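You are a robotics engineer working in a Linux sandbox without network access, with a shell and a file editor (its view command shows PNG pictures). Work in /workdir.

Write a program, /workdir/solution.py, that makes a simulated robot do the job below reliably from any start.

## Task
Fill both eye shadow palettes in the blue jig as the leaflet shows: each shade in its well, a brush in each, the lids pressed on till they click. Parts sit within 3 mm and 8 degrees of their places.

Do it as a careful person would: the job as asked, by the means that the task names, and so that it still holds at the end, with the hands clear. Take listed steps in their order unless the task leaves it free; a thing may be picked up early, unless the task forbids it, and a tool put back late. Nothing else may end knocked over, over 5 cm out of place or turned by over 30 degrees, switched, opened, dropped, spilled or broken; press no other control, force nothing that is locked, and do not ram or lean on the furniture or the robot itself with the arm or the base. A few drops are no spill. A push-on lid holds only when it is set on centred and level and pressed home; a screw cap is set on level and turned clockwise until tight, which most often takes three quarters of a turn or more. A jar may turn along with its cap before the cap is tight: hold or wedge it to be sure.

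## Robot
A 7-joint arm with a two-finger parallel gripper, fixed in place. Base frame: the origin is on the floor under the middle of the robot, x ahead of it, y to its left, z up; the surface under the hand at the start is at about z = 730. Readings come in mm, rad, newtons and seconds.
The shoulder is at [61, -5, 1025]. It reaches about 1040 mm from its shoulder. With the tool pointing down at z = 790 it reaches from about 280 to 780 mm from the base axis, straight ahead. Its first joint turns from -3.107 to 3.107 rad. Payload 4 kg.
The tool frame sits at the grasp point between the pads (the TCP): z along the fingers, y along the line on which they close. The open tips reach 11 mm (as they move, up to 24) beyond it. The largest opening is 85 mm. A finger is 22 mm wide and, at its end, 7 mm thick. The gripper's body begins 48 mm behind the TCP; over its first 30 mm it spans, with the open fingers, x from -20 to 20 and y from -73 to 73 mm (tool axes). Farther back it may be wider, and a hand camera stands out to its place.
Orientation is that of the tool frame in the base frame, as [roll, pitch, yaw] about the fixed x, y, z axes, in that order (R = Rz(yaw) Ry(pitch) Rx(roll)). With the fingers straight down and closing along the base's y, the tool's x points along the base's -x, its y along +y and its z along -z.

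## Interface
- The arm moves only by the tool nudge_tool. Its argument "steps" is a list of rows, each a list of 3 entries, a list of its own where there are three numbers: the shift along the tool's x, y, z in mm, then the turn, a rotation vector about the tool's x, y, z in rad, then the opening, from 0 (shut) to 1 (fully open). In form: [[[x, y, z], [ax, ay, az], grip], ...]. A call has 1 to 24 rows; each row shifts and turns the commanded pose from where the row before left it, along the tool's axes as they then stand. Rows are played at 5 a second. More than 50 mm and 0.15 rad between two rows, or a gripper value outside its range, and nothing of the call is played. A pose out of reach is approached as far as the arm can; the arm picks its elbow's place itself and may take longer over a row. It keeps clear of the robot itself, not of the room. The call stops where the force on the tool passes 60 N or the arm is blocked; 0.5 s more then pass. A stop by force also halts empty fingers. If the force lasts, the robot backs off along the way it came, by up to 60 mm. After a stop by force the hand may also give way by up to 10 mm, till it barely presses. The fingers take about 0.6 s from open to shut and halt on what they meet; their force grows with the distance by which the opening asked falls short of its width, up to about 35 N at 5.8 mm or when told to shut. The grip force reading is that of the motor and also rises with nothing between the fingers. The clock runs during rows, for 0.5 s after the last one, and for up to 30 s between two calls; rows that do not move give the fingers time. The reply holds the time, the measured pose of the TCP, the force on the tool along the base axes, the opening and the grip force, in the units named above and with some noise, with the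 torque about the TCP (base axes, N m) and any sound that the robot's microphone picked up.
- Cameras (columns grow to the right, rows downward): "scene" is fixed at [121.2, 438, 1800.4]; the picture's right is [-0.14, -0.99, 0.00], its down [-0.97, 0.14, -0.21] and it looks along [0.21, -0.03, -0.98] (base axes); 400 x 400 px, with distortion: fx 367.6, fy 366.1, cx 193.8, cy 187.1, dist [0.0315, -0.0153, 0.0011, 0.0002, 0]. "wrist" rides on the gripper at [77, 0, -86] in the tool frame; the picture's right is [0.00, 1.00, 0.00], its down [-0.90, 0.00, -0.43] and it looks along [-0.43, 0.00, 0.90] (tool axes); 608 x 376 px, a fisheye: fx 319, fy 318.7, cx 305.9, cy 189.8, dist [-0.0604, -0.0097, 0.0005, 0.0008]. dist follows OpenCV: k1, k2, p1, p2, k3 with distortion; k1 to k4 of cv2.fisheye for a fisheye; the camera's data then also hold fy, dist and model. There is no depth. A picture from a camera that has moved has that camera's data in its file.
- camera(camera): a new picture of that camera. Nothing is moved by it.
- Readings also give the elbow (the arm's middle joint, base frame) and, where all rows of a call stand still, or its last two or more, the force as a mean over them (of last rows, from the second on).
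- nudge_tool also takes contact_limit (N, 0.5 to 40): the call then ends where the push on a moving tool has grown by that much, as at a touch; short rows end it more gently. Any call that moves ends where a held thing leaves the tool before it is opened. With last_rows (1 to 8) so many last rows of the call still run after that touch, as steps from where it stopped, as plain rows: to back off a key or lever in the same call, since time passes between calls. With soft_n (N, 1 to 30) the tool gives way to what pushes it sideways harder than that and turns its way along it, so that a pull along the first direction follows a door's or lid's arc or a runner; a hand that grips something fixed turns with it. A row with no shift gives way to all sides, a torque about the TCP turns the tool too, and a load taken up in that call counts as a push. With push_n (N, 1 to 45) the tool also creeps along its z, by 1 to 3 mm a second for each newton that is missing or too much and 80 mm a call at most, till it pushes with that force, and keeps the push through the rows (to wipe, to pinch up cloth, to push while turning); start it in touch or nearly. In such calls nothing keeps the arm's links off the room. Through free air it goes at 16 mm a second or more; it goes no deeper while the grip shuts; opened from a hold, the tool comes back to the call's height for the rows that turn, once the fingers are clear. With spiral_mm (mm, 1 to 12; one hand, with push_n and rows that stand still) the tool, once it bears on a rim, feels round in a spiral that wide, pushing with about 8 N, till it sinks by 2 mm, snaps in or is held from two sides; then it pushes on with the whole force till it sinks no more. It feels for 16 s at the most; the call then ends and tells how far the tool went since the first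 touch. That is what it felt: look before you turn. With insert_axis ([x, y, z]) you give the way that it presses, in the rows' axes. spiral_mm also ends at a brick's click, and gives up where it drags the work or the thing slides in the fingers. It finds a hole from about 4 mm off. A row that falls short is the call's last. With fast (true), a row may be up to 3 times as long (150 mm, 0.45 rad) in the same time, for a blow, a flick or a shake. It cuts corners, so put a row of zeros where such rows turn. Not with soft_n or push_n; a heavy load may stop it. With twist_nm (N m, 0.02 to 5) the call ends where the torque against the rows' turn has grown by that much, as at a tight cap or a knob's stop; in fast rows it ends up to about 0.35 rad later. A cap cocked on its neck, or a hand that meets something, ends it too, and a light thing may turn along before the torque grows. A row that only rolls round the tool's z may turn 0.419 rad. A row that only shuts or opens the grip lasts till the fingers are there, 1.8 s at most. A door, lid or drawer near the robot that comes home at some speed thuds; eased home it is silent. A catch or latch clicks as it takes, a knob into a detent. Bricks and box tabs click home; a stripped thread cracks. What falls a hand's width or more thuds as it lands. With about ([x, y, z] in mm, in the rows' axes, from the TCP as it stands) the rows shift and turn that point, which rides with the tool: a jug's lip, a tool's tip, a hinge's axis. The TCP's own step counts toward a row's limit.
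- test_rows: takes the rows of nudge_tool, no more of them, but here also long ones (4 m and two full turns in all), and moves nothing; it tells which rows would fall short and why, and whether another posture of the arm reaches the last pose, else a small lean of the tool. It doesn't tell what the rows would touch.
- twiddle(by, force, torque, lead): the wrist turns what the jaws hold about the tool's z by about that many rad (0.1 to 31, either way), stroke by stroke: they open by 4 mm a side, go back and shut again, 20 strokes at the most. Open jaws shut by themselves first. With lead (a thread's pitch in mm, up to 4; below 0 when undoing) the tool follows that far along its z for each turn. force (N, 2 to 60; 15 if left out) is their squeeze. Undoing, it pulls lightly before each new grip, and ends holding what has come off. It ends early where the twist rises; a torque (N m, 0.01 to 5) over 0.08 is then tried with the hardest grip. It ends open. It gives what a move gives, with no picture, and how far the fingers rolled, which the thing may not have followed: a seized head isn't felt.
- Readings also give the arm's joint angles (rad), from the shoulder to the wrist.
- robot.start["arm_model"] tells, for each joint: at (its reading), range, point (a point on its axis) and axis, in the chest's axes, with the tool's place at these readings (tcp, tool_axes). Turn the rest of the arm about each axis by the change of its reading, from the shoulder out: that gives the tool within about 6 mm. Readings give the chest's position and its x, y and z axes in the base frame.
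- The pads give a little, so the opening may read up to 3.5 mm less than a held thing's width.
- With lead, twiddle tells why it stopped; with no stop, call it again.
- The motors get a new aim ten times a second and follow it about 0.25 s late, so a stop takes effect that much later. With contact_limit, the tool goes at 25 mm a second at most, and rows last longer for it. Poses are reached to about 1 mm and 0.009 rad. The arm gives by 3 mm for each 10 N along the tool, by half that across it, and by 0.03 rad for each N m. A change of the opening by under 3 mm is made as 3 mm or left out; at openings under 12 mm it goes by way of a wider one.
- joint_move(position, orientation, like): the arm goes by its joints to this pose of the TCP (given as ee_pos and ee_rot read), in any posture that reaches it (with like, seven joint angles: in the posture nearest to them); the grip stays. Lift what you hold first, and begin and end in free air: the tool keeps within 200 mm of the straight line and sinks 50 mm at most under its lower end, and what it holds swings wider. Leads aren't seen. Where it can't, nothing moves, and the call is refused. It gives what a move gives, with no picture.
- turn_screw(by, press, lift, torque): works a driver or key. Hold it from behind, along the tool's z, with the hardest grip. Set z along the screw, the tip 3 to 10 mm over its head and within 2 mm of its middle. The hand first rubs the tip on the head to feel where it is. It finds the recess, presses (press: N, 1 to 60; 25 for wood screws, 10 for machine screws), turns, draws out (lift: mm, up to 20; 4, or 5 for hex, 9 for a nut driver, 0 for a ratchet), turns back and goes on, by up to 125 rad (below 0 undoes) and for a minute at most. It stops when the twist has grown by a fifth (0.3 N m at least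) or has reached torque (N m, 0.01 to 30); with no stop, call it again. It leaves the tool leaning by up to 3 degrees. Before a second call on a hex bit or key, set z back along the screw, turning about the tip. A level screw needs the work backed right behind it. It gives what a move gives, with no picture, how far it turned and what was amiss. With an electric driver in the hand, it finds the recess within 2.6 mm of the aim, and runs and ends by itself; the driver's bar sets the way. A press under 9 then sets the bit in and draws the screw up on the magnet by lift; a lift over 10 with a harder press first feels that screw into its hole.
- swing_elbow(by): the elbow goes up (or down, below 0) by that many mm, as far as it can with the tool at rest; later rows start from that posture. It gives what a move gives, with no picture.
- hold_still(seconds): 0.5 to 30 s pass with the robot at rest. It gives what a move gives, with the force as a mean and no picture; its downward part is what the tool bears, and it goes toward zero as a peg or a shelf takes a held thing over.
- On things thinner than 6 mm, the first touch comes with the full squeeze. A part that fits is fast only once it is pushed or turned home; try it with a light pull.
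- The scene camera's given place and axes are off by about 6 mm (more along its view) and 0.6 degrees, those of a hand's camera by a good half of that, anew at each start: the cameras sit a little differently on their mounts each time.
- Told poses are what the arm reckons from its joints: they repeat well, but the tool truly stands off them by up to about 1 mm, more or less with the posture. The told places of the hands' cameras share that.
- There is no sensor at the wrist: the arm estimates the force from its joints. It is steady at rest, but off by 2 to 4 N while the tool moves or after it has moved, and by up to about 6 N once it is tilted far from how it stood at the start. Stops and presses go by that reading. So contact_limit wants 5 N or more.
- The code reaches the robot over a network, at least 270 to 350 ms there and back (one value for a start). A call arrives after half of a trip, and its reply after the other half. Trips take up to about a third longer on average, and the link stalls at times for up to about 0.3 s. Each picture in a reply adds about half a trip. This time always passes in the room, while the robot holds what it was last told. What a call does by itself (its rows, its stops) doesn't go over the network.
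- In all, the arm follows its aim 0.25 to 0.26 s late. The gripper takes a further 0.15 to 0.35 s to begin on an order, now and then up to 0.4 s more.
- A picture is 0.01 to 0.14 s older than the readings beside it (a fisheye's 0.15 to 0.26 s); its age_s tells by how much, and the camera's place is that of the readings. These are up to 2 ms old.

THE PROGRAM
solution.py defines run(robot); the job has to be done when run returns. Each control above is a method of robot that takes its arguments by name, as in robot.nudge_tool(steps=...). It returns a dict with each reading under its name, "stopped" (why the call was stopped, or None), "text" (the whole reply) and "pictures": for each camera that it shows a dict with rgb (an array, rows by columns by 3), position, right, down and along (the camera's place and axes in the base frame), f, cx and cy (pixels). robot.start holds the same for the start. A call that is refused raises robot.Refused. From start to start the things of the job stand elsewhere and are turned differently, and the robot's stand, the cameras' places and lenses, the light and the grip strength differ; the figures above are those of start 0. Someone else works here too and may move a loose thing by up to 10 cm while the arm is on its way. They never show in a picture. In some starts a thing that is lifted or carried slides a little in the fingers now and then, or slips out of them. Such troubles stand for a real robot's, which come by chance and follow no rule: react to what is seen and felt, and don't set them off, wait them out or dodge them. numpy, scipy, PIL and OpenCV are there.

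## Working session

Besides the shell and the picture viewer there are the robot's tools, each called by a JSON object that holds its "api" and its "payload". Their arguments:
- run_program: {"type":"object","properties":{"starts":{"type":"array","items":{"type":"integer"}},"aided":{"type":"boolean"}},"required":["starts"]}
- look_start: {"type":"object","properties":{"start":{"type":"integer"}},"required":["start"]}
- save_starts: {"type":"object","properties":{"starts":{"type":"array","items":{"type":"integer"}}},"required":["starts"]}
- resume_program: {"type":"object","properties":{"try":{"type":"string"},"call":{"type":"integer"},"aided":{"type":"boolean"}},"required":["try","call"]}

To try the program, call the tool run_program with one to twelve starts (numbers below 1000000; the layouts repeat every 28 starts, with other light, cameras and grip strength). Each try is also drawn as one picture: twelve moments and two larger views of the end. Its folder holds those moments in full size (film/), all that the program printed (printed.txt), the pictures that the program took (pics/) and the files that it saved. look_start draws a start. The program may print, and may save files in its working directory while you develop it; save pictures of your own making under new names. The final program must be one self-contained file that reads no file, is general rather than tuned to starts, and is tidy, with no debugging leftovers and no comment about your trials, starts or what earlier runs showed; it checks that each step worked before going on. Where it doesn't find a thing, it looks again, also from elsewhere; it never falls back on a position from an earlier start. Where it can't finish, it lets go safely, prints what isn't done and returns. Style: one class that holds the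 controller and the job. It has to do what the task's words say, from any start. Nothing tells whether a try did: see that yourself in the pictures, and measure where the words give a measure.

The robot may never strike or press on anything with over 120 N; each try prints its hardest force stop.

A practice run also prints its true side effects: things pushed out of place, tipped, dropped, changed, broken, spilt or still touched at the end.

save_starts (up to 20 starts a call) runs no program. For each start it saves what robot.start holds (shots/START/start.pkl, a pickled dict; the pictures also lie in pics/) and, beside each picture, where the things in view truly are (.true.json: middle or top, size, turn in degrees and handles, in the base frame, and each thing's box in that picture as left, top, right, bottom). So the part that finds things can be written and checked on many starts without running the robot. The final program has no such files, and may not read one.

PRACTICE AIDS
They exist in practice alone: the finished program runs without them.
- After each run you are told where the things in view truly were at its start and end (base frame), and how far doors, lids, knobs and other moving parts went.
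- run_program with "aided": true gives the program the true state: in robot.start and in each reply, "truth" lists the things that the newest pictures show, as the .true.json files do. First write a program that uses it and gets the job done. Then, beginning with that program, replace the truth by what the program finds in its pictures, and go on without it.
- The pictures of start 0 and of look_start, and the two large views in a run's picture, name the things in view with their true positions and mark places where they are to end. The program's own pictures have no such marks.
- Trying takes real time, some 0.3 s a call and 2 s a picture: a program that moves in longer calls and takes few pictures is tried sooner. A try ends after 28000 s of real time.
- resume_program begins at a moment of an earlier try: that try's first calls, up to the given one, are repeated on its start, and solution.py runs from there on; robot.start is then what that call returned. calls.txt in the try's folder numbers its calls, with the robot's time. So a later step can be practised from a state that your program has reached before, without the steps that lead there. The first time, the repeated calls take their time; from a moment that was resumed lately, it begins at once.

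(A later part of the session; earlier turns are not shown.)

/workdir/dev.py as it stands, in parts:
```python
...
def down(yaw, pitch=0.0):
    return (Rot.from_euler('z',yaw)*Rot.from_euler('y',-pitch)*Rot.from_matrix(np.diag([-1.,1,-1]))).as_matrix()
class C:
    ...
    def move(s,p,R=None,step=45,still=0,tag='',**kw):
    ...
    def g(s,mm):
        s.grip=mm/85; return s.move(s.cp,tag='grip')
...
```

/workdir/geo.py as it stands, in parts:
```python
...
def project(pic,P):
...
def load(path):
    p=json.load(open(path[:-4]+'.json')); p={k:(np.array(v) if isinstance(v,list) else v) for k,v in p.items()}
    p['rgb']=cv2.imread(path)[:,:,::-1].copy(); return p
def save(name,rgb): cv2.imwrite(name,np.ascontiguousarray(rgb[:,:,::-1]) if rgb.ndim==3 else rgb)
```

View /workdir/tmp/a.png

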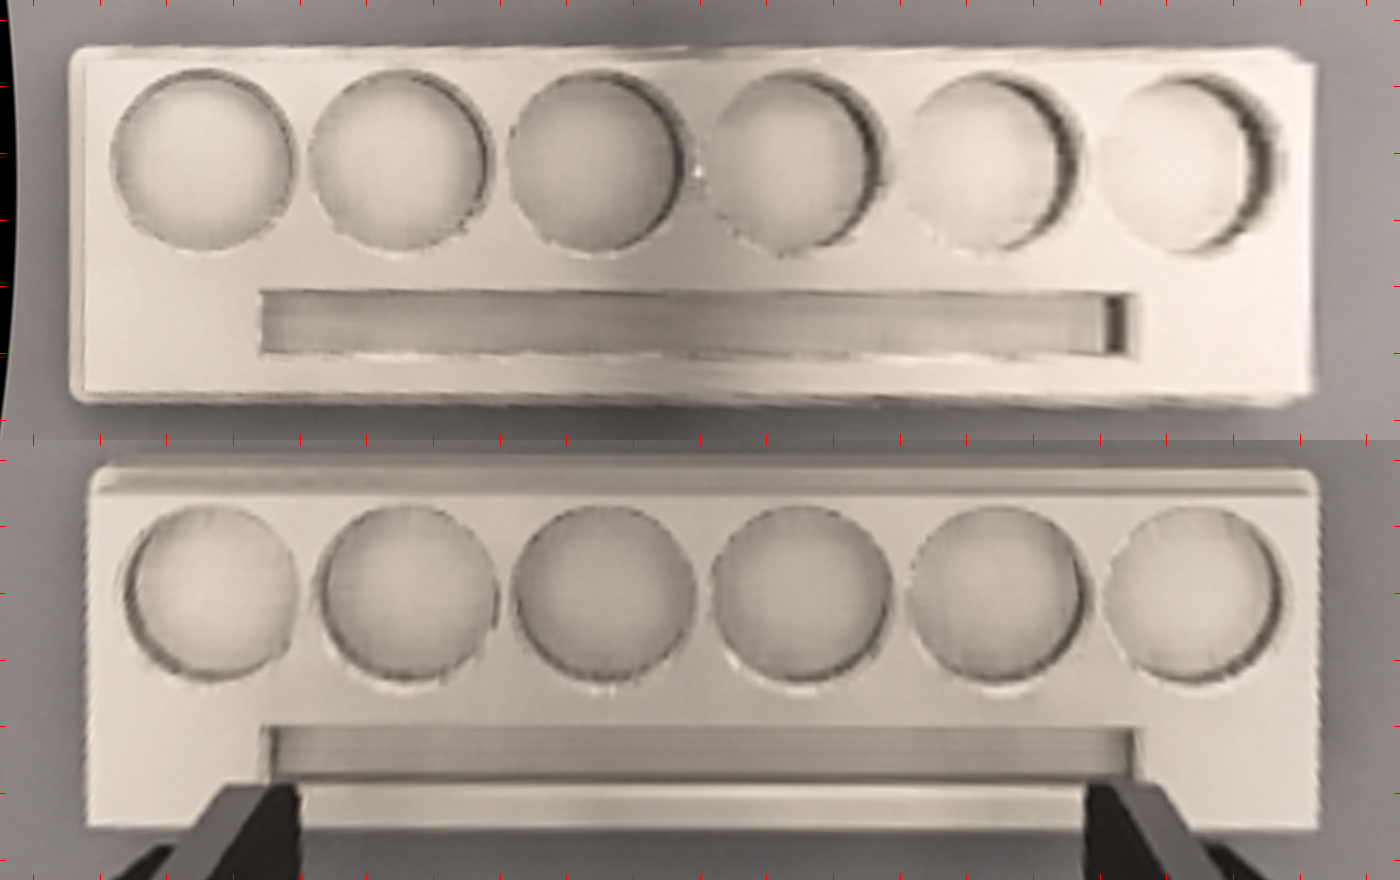

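View /workdir/tmp/b.png

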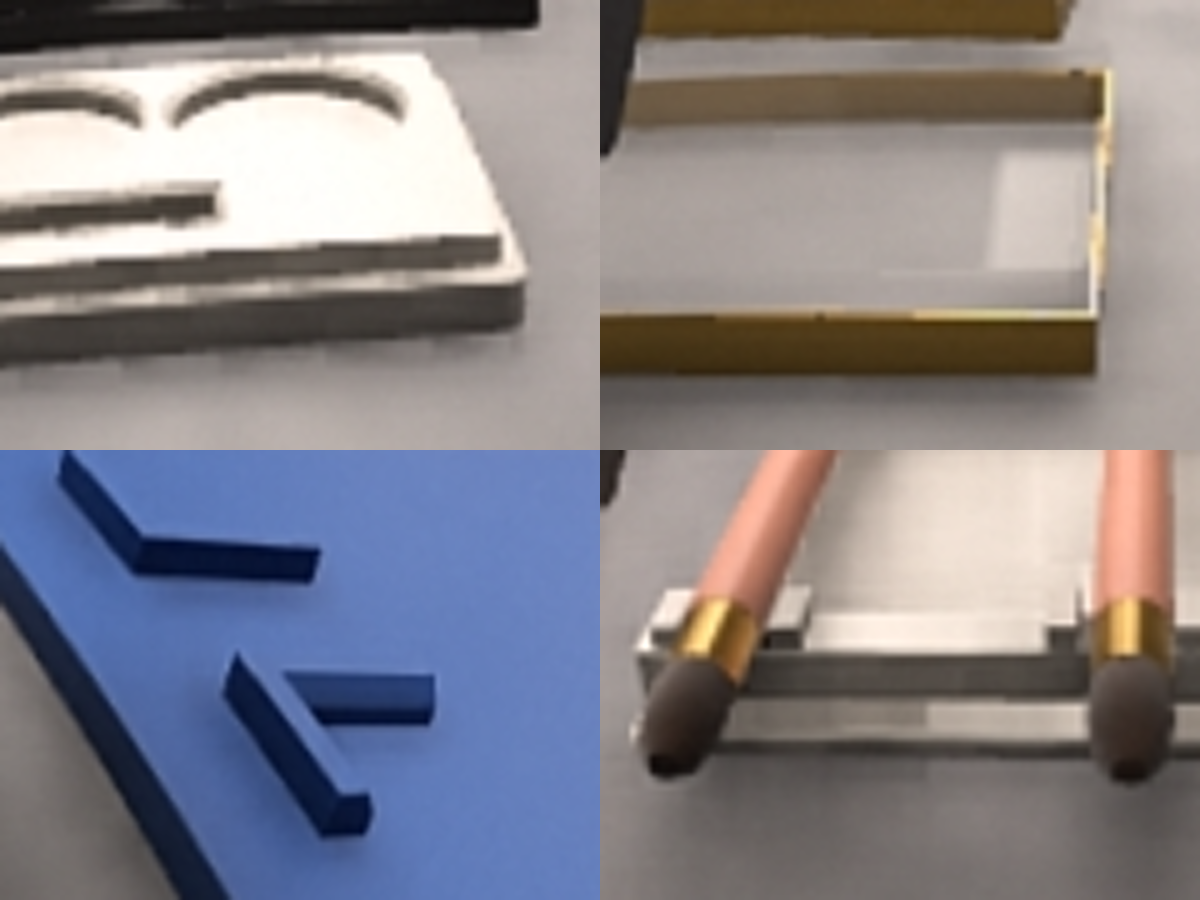

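```bash
cd /workdir; cat > tmp/m2.py <<'EOF'
import sys; sys.path.insert(0,'/workdir')
from geo import *
from scipy.ndimage import map_coordinates
import PIL.Image, PIL.ImageDraw
P=pickle.load(open('tmp/cal8.pkl','rb'))
L=pickle.load(open('runs/004_start8/log.pkl','rb'))
prev=None
for i,l in enumerate(L):
    r=[t['centre'] for t in l['truth'] if t['name'].startswith('red')]
    if r and r!=prev: print(i,l['tag'],l['p'],r); prev=r
def world(pose,Q):
    c,s=np.cos(pose[2]),np.sin(pose[2]); Q=np.asarray(Q,float)
    return np.stack([pose[0]+c*Q[...,0]-s*Q[...,1],pose[1]+s*Q[...,0]+c*Q[...,1],Q[...,2]],-1)
def overlay(i,pose,lines,box,f=6):
    im=cv2.resize(P[i]['rgb'],None,fx=f,fy=f,interpolation=cv2.INTER_CUBIC)
    for Q in lines:
        q=(project(P[i],world(pose,Q))+0.5)*f-0.5
        for a in q.round().astype(int): cv2.circle(im,tuple(map(int,a)),1,(255,0,0),-1)
    im=cv2.rotate(im,cv2.ROTATE_180); x,y,w,h=box
    return im[y*f:(y+h)*f,x*f:(x+w)*f]
def rect(a,b,z,y0=0):
    t=np.linspace(-1,1,120); u=np.linspace(-1,1,30)
    return np.vstack([np.c_[a*t,0*t+y0+s*b,0*t+z] for s in(-1,1)]+[np.c_[0*u+s*a,y0+b*u,0*u+z] for s in (-1,1)])
def circ(x,y,r,z):
    t=np.linspace(0,2*np.pi,50); return np.c_[x+r*np.cos(t),y+r*np.sin(t),0*t+z]
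if __name__=='__main__':
    pose=(217.4,569.9,np.radians(-45))
    lines=[rect(96,28,729.7),rect(96,28,735.7),rect(93.5,25.5,739.7),rect(66,5,739.7,-15)]+[circ(-75+30*k,9,14,739.7) for k in range(6)]
    save('tmp/a.png',np.vstack([overlay(34,pose,lines,(170,215,260,160)),overlay(33,pose,lines,(170,230,260,146))]))
EOF
python3 tmp/m2.py
```

```text
0 jig [430.5 431.8 899.9] [[314.0, 261.0, 734.0]]
29 brush [274.4 293.2 801. ] [[378.0, 232.0, 734.0]]
```

View /workdir/tmp/a.png

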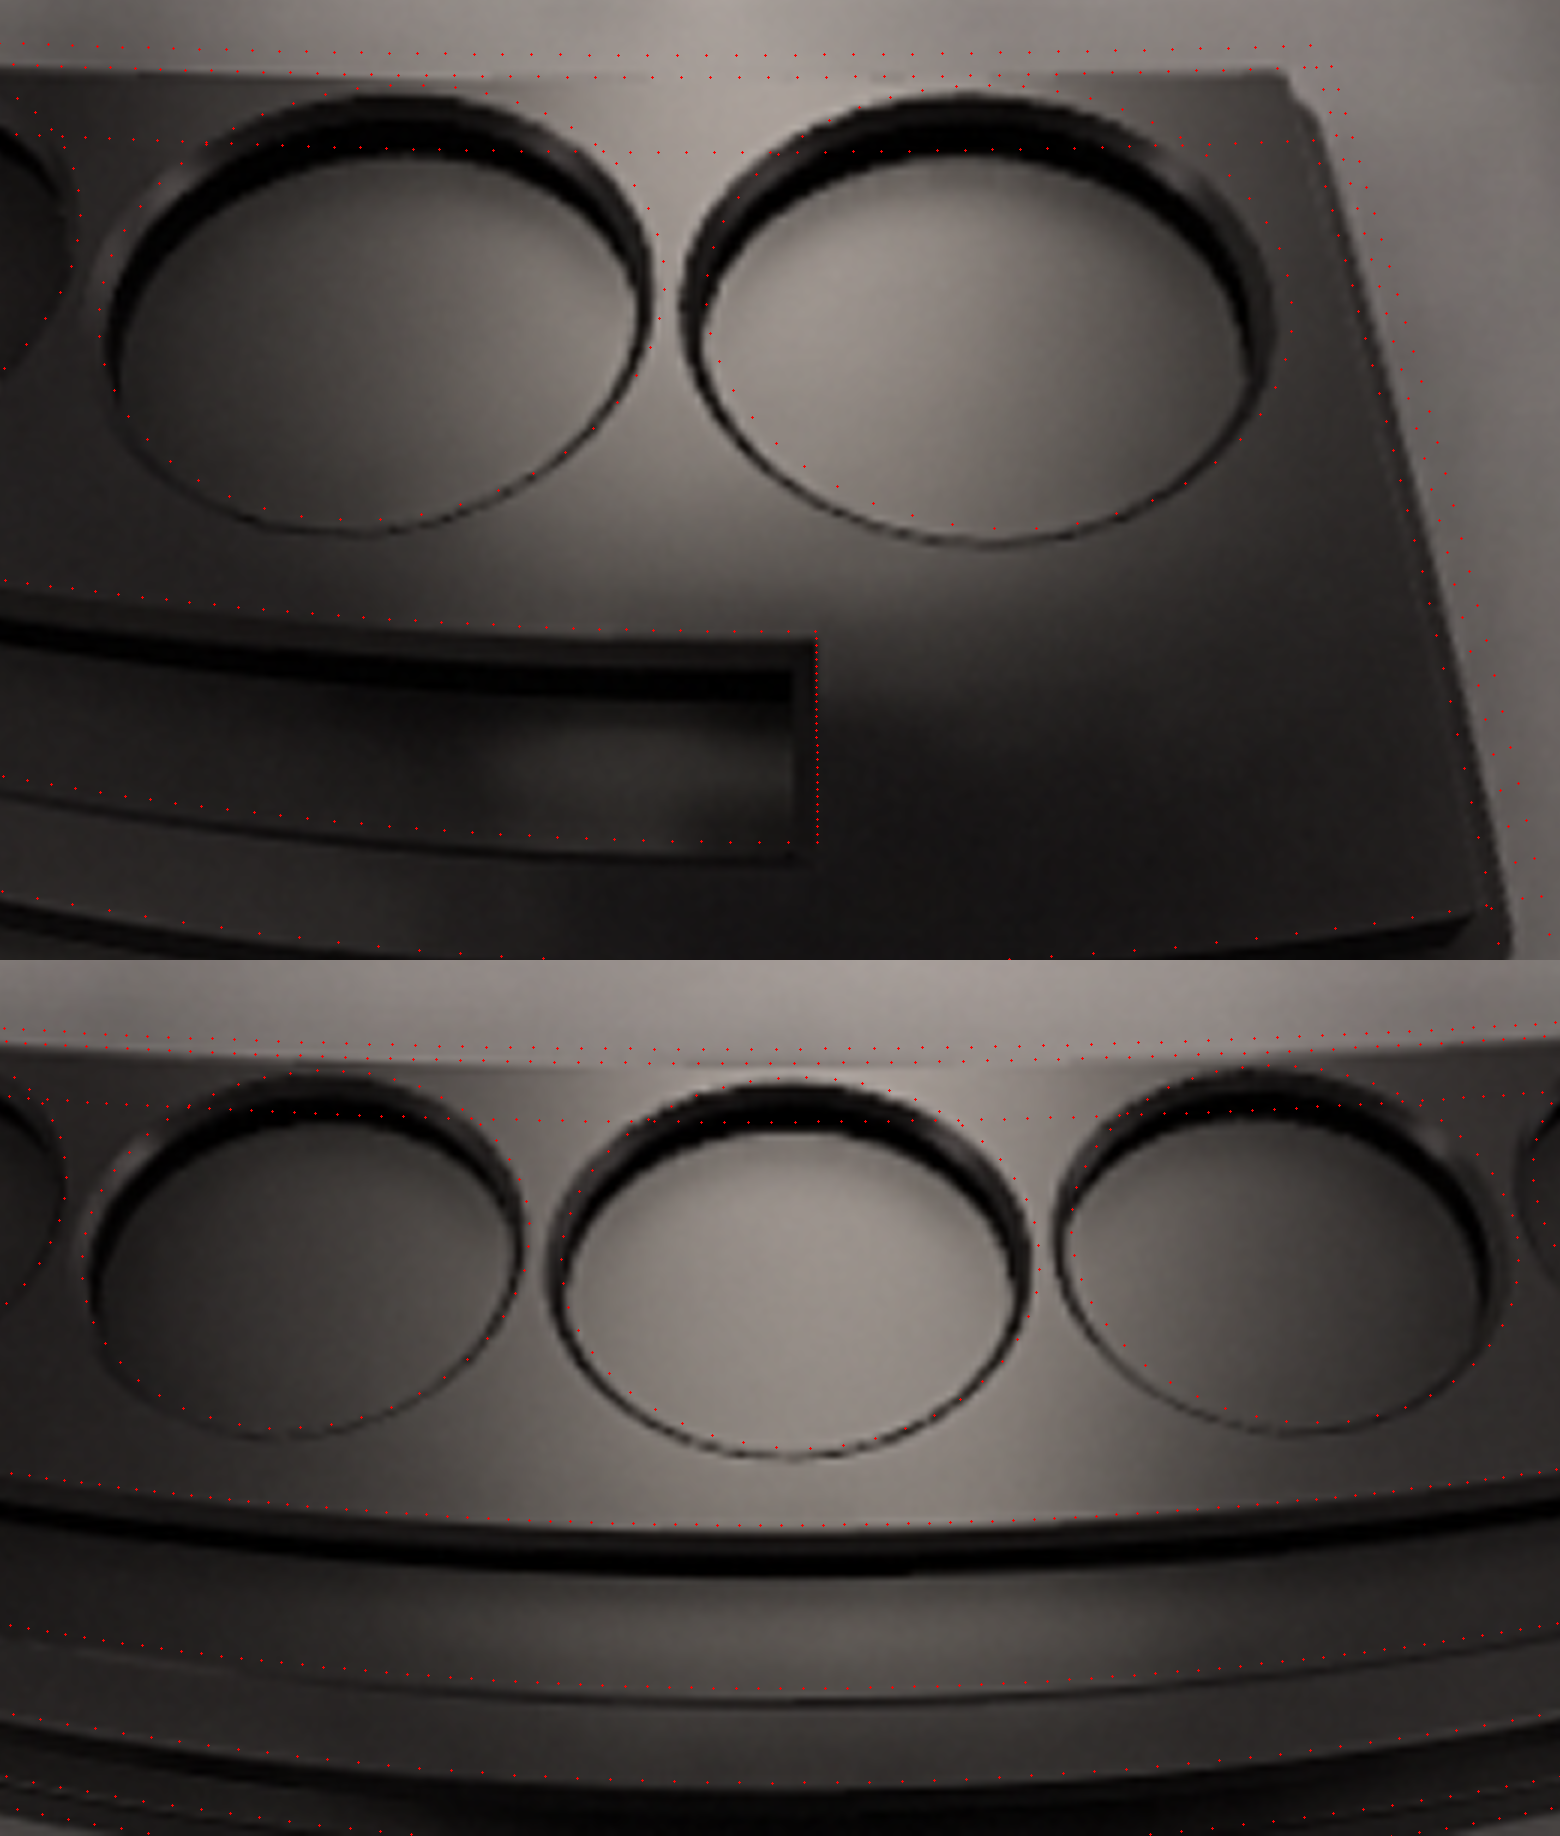

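```bash
cd /workdir; cat > solution.py <<'EOF'
import sys; sys.path.insert(0,'/workdir')
from dev import *
def run(robot):
    c=C(robot); D=np.radians
    rng=np.random.default_rng(0)
    jig=np.array([445,438,0.]); Z=np.array([0,0,1.])
    c.move(jig+Z*800,down(D(-45)))
    c.move(c.cp,still=5)
    for rep in range(8):
        T=jig+Z*790+np.r_[rng.uniform(-60,60,2),0]
        c.move(T+Z*10,tag='far'); c.move(T,tag='down10')
        for k in range(4):
            e=T-c.p
            c.move(c.cp+e,tag='corr'); print('   RES',np.round(c.p-T,2))
        c.move(c.cp-Z*3,step=1,tag='d3'); print('   DESC',np.round(c.p-T,2),c.last['joint angles'])
        c.move(c.cp-Z*3,step=1,tag='d3'); print('   DESC',np.round(c.p-T,2),c.last['joint angles'])
        c.move(c.cp-Z*6,step=1,tag='d6',contact_limit=6); print('   DESC',np.round(c.p-T,2),c.last['joint angles'])
    c.g(26)
    for x,y,h in [(445,438,-45),(445,438,-225),(390,500,-45),(400,180,-45),(400,180,-160),(620,60,-60),(620,270,-60),(720,170,-160),(630,420,-60),(0,560,-45),(230,440,-45)]:
        c.move([c.cp[0],c.cp[1],800]); 
        c.move([x,y,800],down(D(-100))); c.move([x,y,800],down(D(h)));c.move([x,y,766])
        c.move(c.cp-Z*16,step=0.7,contact_limit=6,tag='touch')
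        r=robot.hold_still(seconds=0.5); print('   HELD',x,y,h,r['ee_pos'],r['force'])
    c.move(c.cp+Z*50)
EOF
```

```text
(no output)
```

{"api": "run_program", "payload": {"starts": [8]}}

```text
start 8: the program ran to its end; ended at 251 s after 142 calls; force stops 0; side effects: none; picture: runs/005_start8/film.png
truly, at the start (base frame, mm): white palette case middle [138.0, 519.0, 735.0], turned -43.0 degrees; cream eye shadow middle [543.0, 573.0, 734.0], turned -60.0 degrees; gold eye shadow middle [487.0, 139.0, 734.0], turned -134.0 degrees; orange eye shadow middle [686.0, 29.0, 734.0], turned -163.0 degrees; pink eye shadow middle [553.0, 187.0, 734.0], turned 149.0 degrees; red eye shadow middle [314.0, 261.0, 734.0], turned -166.0 degrees; brown eye shadow middle [578.0, 495.0, 734.0], turned 27.0 degrees; double-ended brush middle [317.0, 336.0, 743.0], turned -46.0 degrees; black palette case middle [216.0, 569.0, 735.0], turned -45.0 degrees; grey eye shadow middle [690.0, 340.0, 734.0], turned -56.0 degrees; green eye shadow middle [624.0, 183.0, 734.0], turned -62.0 degrees; teal eye shadow middle [459.0, 249.0, 734.0], turned -69.0 degrees; blue eye shadow middle [590.0, 144.0, 734.0], turned 167.0 degrees; purple eye shadow middle [536.0, 257.0, 734.0], turned 122.0 degrees; black eye shadow middle [815.0, 194.0, 734.0], turned -135.0 degrees; double-ended brush middle [346.0, 364.0, 743.0], turned -46.0 degrees
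truly, at the end (base frame, mm): white palette case middle [138.0, 519.0, 735.0], turned -43.0 degrees; cream eye shadow middle [543.0, 573.0, 734.0], turned -60.0 degrees; gold eye shadow middle [487.0, 139.0, 734.0], turned -134.0 degrees; orange eye shadow middle [686.0, 29.0, 734.0], turned -163.0 degrees; pink eye shadow middle [553.0, 187.0, 734.0], turned 149.0 degrees; red eye shadow middle [314.0, 261.0, 734.0], turned -166.0 degrees; brown eye shadow middle [578.0, 495.0, 734.0], turned 27.0 degrees; double-ended brush middle [317.0, 336.0, 743.0], turned -46.0 degrees; black palette case middle [216.0, 569.0, 735.0], turned -45.0 degrees; grey eye shadow middle [690.0, 340.0, 734.0], turned -56.0 degrees; green eye shadow middle [624.0, 183.0, 734.0], turned -62.0 degrees; teal eye shadow middle [459.0, 249.0, 734.0], turned -69.0 degrees; blue eye shadow middle [590.0, 144.0, 734.0], turned 167.0 degrees; purple eye shadow middle [536.0, 257.0, 734.0], turned 122.0 degrees; black eye shadow middle [815.0, 194.0, 734.0], turned -135.0 degrees; double-ended brush middle [346.0, 364.0, 743.0], turned -46.0 degrees
06.5 None [0.1, -0.6, 0.9] 25.7 0.1 
 mv [630. 420. 800.] err [ 0.3 -0.1 -0.4] [-0.0023  0.0041 -0.0003] 208.9 None [0.4, 0.1, 1.2] 25.7 0.1 
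 mv [630. 420. 800.] err [0.6 0.  0.2] [-0.0008  0.0014 -0.0014] 210.9 None [-0.9, -0.7, 1.7] 25.7 0.2 
 mv [630. 420. 766.] err [1.3 0.6 2.7] [ 0.0008 -0.0014 -0.0034] 212.0 None [0.1, -0.5, 3.1] 25.7 0.1 
touch mv [630. 420. 750.] err [0.9 0.1 3.4] [-0.0008  0.0014 -0.0034] 217.4 None [-0.4, -1.9, 6.0] 25.7 0.0 
   HELD 630 420 -60 [630.9, 420.1, 753.4] [-0.5, -1.8, 6.0]
 mv [630. 420. 800.] err [0.3 0.1 0.1] [-0.0008  0.0014 -0.0034] 220.0 None [1.4, -0.1, 0.0] 25.7 0.0 
 mv [  0. 560. 800.] err [0.3 0.8 0.6] [-0.0026 -0.0032 -0.0003] 223.9 None [1.9, 0.0, -0.8] 25.7 0.1 
 mv [  0. 560. 800.] err [0.5 1.6 0.6] [ 0.0061  0.001  -0.0002] 226.2 None [2.2, -0.9, 1.4] 25.7 0.0 
 mv [  0. 560. 766.] err [0.6 0.9 1.1] [ 0.0047  0.0024 -0.0032] 227.3 None [0.1, 0.1, 1.7] 25.7 0.1 
touch mv [  0. 560. 750.] err [0.5 1.1 3.4] [ 0.0061  0.001  -0.0032] 232.8 None [0.6, -0.7, 6.0] 25.7 0.0 
   HELD 0 560 -45 [0.5, 561.1, 753.4] [0.6, -0.7, 6.1]
 mv [  0. 560. 800.] err [-0.   0.3  0.7] [ 0.0011  0.0017 -0.0022] 235.4 None [0.8, -0.4, 0.5] 25.7 0.1 
 mv [230. 440. 800.] err [-0.5  1.7  0.8] [ 0.0042  0.0009 -0.0033] 238.4 None [1.4, -0.5, 0.1] 25.7 0.1 
 mv [230. 440. 800.] err [-0.2  1.   0.5] [ 0.0011  0.0017 -0.0022] 241.4 None [-0.2, -0.4, 0.9] 25.7 0.1 
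 mv [230. 440. 766.] err [0.6 1.2 0.1] [ 0.0018  0.001  -0.0032] 242.4 None [-0.3, -1.0, 2.0] 25.7 0.0 
touch mv [230. 440. 750.] err [0.1 0.8 3.5] [ 0.0018  0.001  -0.0032] 248.0 stopped in row 23: the force on the tool changed by as much as was asked; the commanded pose now lies on the row's line, as far along as the tool got [-0.7, 0.4, 1.6] 25.7 0.1 
t: 248.0
ee_pos: [230.1, 440.8, 753.5]
ee_rot: [3.141, -0.002, 2.353]
force: [-0.7, 0.4, 1.6]
wrist_torque: [-0.07, -0.13, 0.02]
opening: 25.7
gripper_force: 0.1
joint angles: [1.269, 0.78, 0.106, 1.768, -0.134, 0.599, 1.272]
elbow: [154.0, 281.9, 1322.9]
joints allow a turn about the tool's z of: [5.061, -2.793]
chest position: [0.0, -0.0, 1025.0]
chest axes: [[1.0, 0.0, 0.0], [0.0, 1.0, 0.0], [0.0, 0.0, 1.0]]
stopped in row 23: the force on the tool changed by as much as was asked; the commanded pose now lies on the row's line, as far along as the tool got
   HELD 230 440 -45 [230.1, 441.0, 753.5] [-0.7, 0.6, 1.3]
 mv [230.1 440.8 803.5] err [ 0.6 -0.4  0.1] [ 0.0025  0.0003 -0.0022] 250.6 None [0.9, 0.0, 0.2] 25.7 0.0
```

```bash
cd /workdir; grep -E "RES|DESC|^far|^down10" runs/005_start8/printed.txt | sed -E 's/mv \[[^]]*\] //; s/\] \[.*//' | tr -s ' ' | paste - - - - - - - - - | cut -c1-260; grep HELD runs/005_start8/printed.txt
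```

```text
far err [-0.14 -0.77 -0.4 	down10 err [-0.54 -0.77 -0.5 	 RES [ 0.76 0.33 -0.1 ]	 RES [-0.64 0.03 0. ]	 RES [ 0.16 -0.47 0.1 ]	 RES [-0.04 1.13 -0.1 ]	 DESC [ 0.06 0.93 -3.2 	 DESC [-0.14 0.63 -5.7 	 DESC [ -0.04 0.73 -12.4 
far err [-0.82 -0.08 -0.2 	down10 err [-0.12 0.12 -0.1 	 RES [-0.12 0.02 -0.1 ]	 RES [-0.12 0.02 -0.1 ]	 RES [ 0.58 -0.98 0. ]	 RES [-0.42 0.32 -0.1 ]	 DESC [-0.02 0.52 -2.5 	 DESC [-0.12 0.62 -5.8 	 DESC [ -0.62 0.32 -12. 
far err [-0.99 -0.43 -1. 	down10 err [ 0.21 -0.63 -0.3 	 RES [-0.69 0.07 -0.7 ]	 RES [ 0.91 -0.13 0.4 ]	 RES [0.21 0.87 0.5 ]	 RES [-0.29 -1.33 -0.6 ]	 DESC [-0.29 -0.83 -3.6 	 DESC [-0.29 -1.03 -7. 	 DESC [ -0.19 -0.93 -12.7 
far err [ 0.1 -0.34 0. 	down10 err [ 0. -0.74 -0.7 	 RES [ 0.9 -0.04 0.8 ]	 RES [-1.1 0.16 -0.8 ]	 RES [ 0.5 -0.14 0.1 ]	 RES [-0.3 0.66 0.5 ]	 DESC [-0.1 0.46 -2.6 	 DESC [-0.2 0.56 -5.4 	 DESC [ -0.4 0.16 -12. 
far err [-0.43 -0.91 -0.5 	down10 err [ 0.37 -0.21 -0.4 	 RES [ 0.27 -0.31 0. ]	 RES [-0.43 0.29 -0.2 ]	 RES [-0.43 0.19 -0.2 ]	 RES [ 0.07 -0.61 0. ]	 DESC [ 0.27 -0.51 -2.8 	 DESC [ 0.17 -0.41 -5.3 	 DESC [ 0.37 -0.21 -12.1 
far err [-0.6 -0.33 0.1 	down10 err [ 0.2 -0.63 -0.5 	 RES [-0.6 0.47 -0.1 ]	 RES [ 0.9 -0.23 -0.1 ]	 RES [-0.8 0.37 1.1 ]	 RES [ 0.4 -0.83 -0.8 ]	 DESC [ 0.2 -0.73 -4.8 	 DESC [ 0.5 -0.43 -6.7 	 DESC [ 0.6 -0.43 -13.1 
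far err [-0.19 -0.83 -0.8 	down10 err [ 0.21 -0.63 -0.6 	 RES [-0.69 0.27 -0.4 ]	 RES [ 0.81 -0.03 0.7 ]	 RES [-0.79 0.07 -0.5 ]	 RES [ 0.81 -0.13 0.8 ]	 DESC [ 0.71 -0.13 -2.9 	 DESC [ 0.61 -0.03 -6.2 	 DESC [ 1.0e-02 -3.3e-01 -1.2e+01
far err [-0.06 -0.18 -0.6 	down10 err [-0.36 -0.38 -0.3 	 RES [0.44 0.12 0. ]	 RES [-0.16 -0.28 -0.3 ]	 RES [ 0.34 0.12 -0.2 ]	 RES [0.24 0.12 0.2 ]	 DESC [ 0.14 -0.38 -2.5 	 DESC [ 0.34 0.02 -5.2 	 DESC [ -0.36 -0.18 -12.1 
   HELD 445 438 -45 [445.6, 438.5, 759.6] [0.3, -0.2, 0.9]
   HELD 445 438 -225 [444.7, 437.3, 759.5] [0.5, -0.8, 1.1]
   HELD 390 500 -45 [390.9, 500.4, 764.5] [0.3, 0.2, 1.8]
   HELD 400 180 -45 [399.3, 180.7, 753.8] [0.9, 0.1, 2.7]
   HELD 400 180 -160 [399.1, 179.5, 753.8] [1.2, -1.1, 1.5]
   HELD 620 60 -60 [620.8, 60.1, 753.5] [1.2, -0.8, 0.6]
   HELD 620 270 -60 [620.6, 269.7, 753.5] [0.0, -0.8, 1.9]
   HELD 720 170 -160 [719.8, 170.3, 753.6] [0.6, -0.8, 1.5]
   HELD 630 420 -60 [630.9, 420.1, 753.4] [-0.5, -1.8, 6.0]
   HELD 0 560 -45 [0.5, 561.1, 753.4] [0.6, -0.7, 6.1]
   HELD 230 440 -45 [230.1, 441.0, 753.5] [-0.7, 0.6, 1.3]
```

```bash
cd /workdir; cat > tmp/m3.py <<'EOF'
import sys; sys.path.insert(0,'/workdir')
from geo import *
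import itertools
P=pickle.load(open('tmp/cal8.pkl','rb'))
L=pickle.load(open('runs/004_start8/log.pkl','rb'))
def ext(w): return 23.9-57.15+np.sqrt(57.15**2-(w/2-5.3)**2)
ims=[]
for i in (12,14,15,16,17,18):
    p=P[i]; l=L[i]; w=l['last']['opening']; e=ext(w); h=w/2
    im=(255*(p['rgb']/255.)**0.6).astype(np.uint8); im=cv2.resize(im,None,fx=1.5,fy=1.5)
    for s in (-1,1):
        parts=[[(x,s*y,z) for x in(-11,11) for y,z in [(h,e),(h+7,e),(h+16,e-32),(h,e-38)]],
               [(x,s*y,z) for x in(-20,20) for y,z in [(h+1,e-38),(h+14,e-36),(h+32,e-46),(h+32,e-62),(5,-62)]]]
        for Q in parts:
            W=l['p']+[1.4,0.85,-0.3]+np.array(Q)@l['R'].T
            q=(project(p,W)*1.5).astype(np.int32); cv2.polylines(im,[cv2.convexHull(q)],True,(255,0,0))
    ims.append(cv2.rotate(im,cv2.ROTATE_180)[:260,70:830])
save('tmp/a.png',np.vstack([np.hstack(ims[i*2:i*2+2]) for i in range(3)]))
EOF
python3 tmp/m3.py
```

```text
(no output)
```

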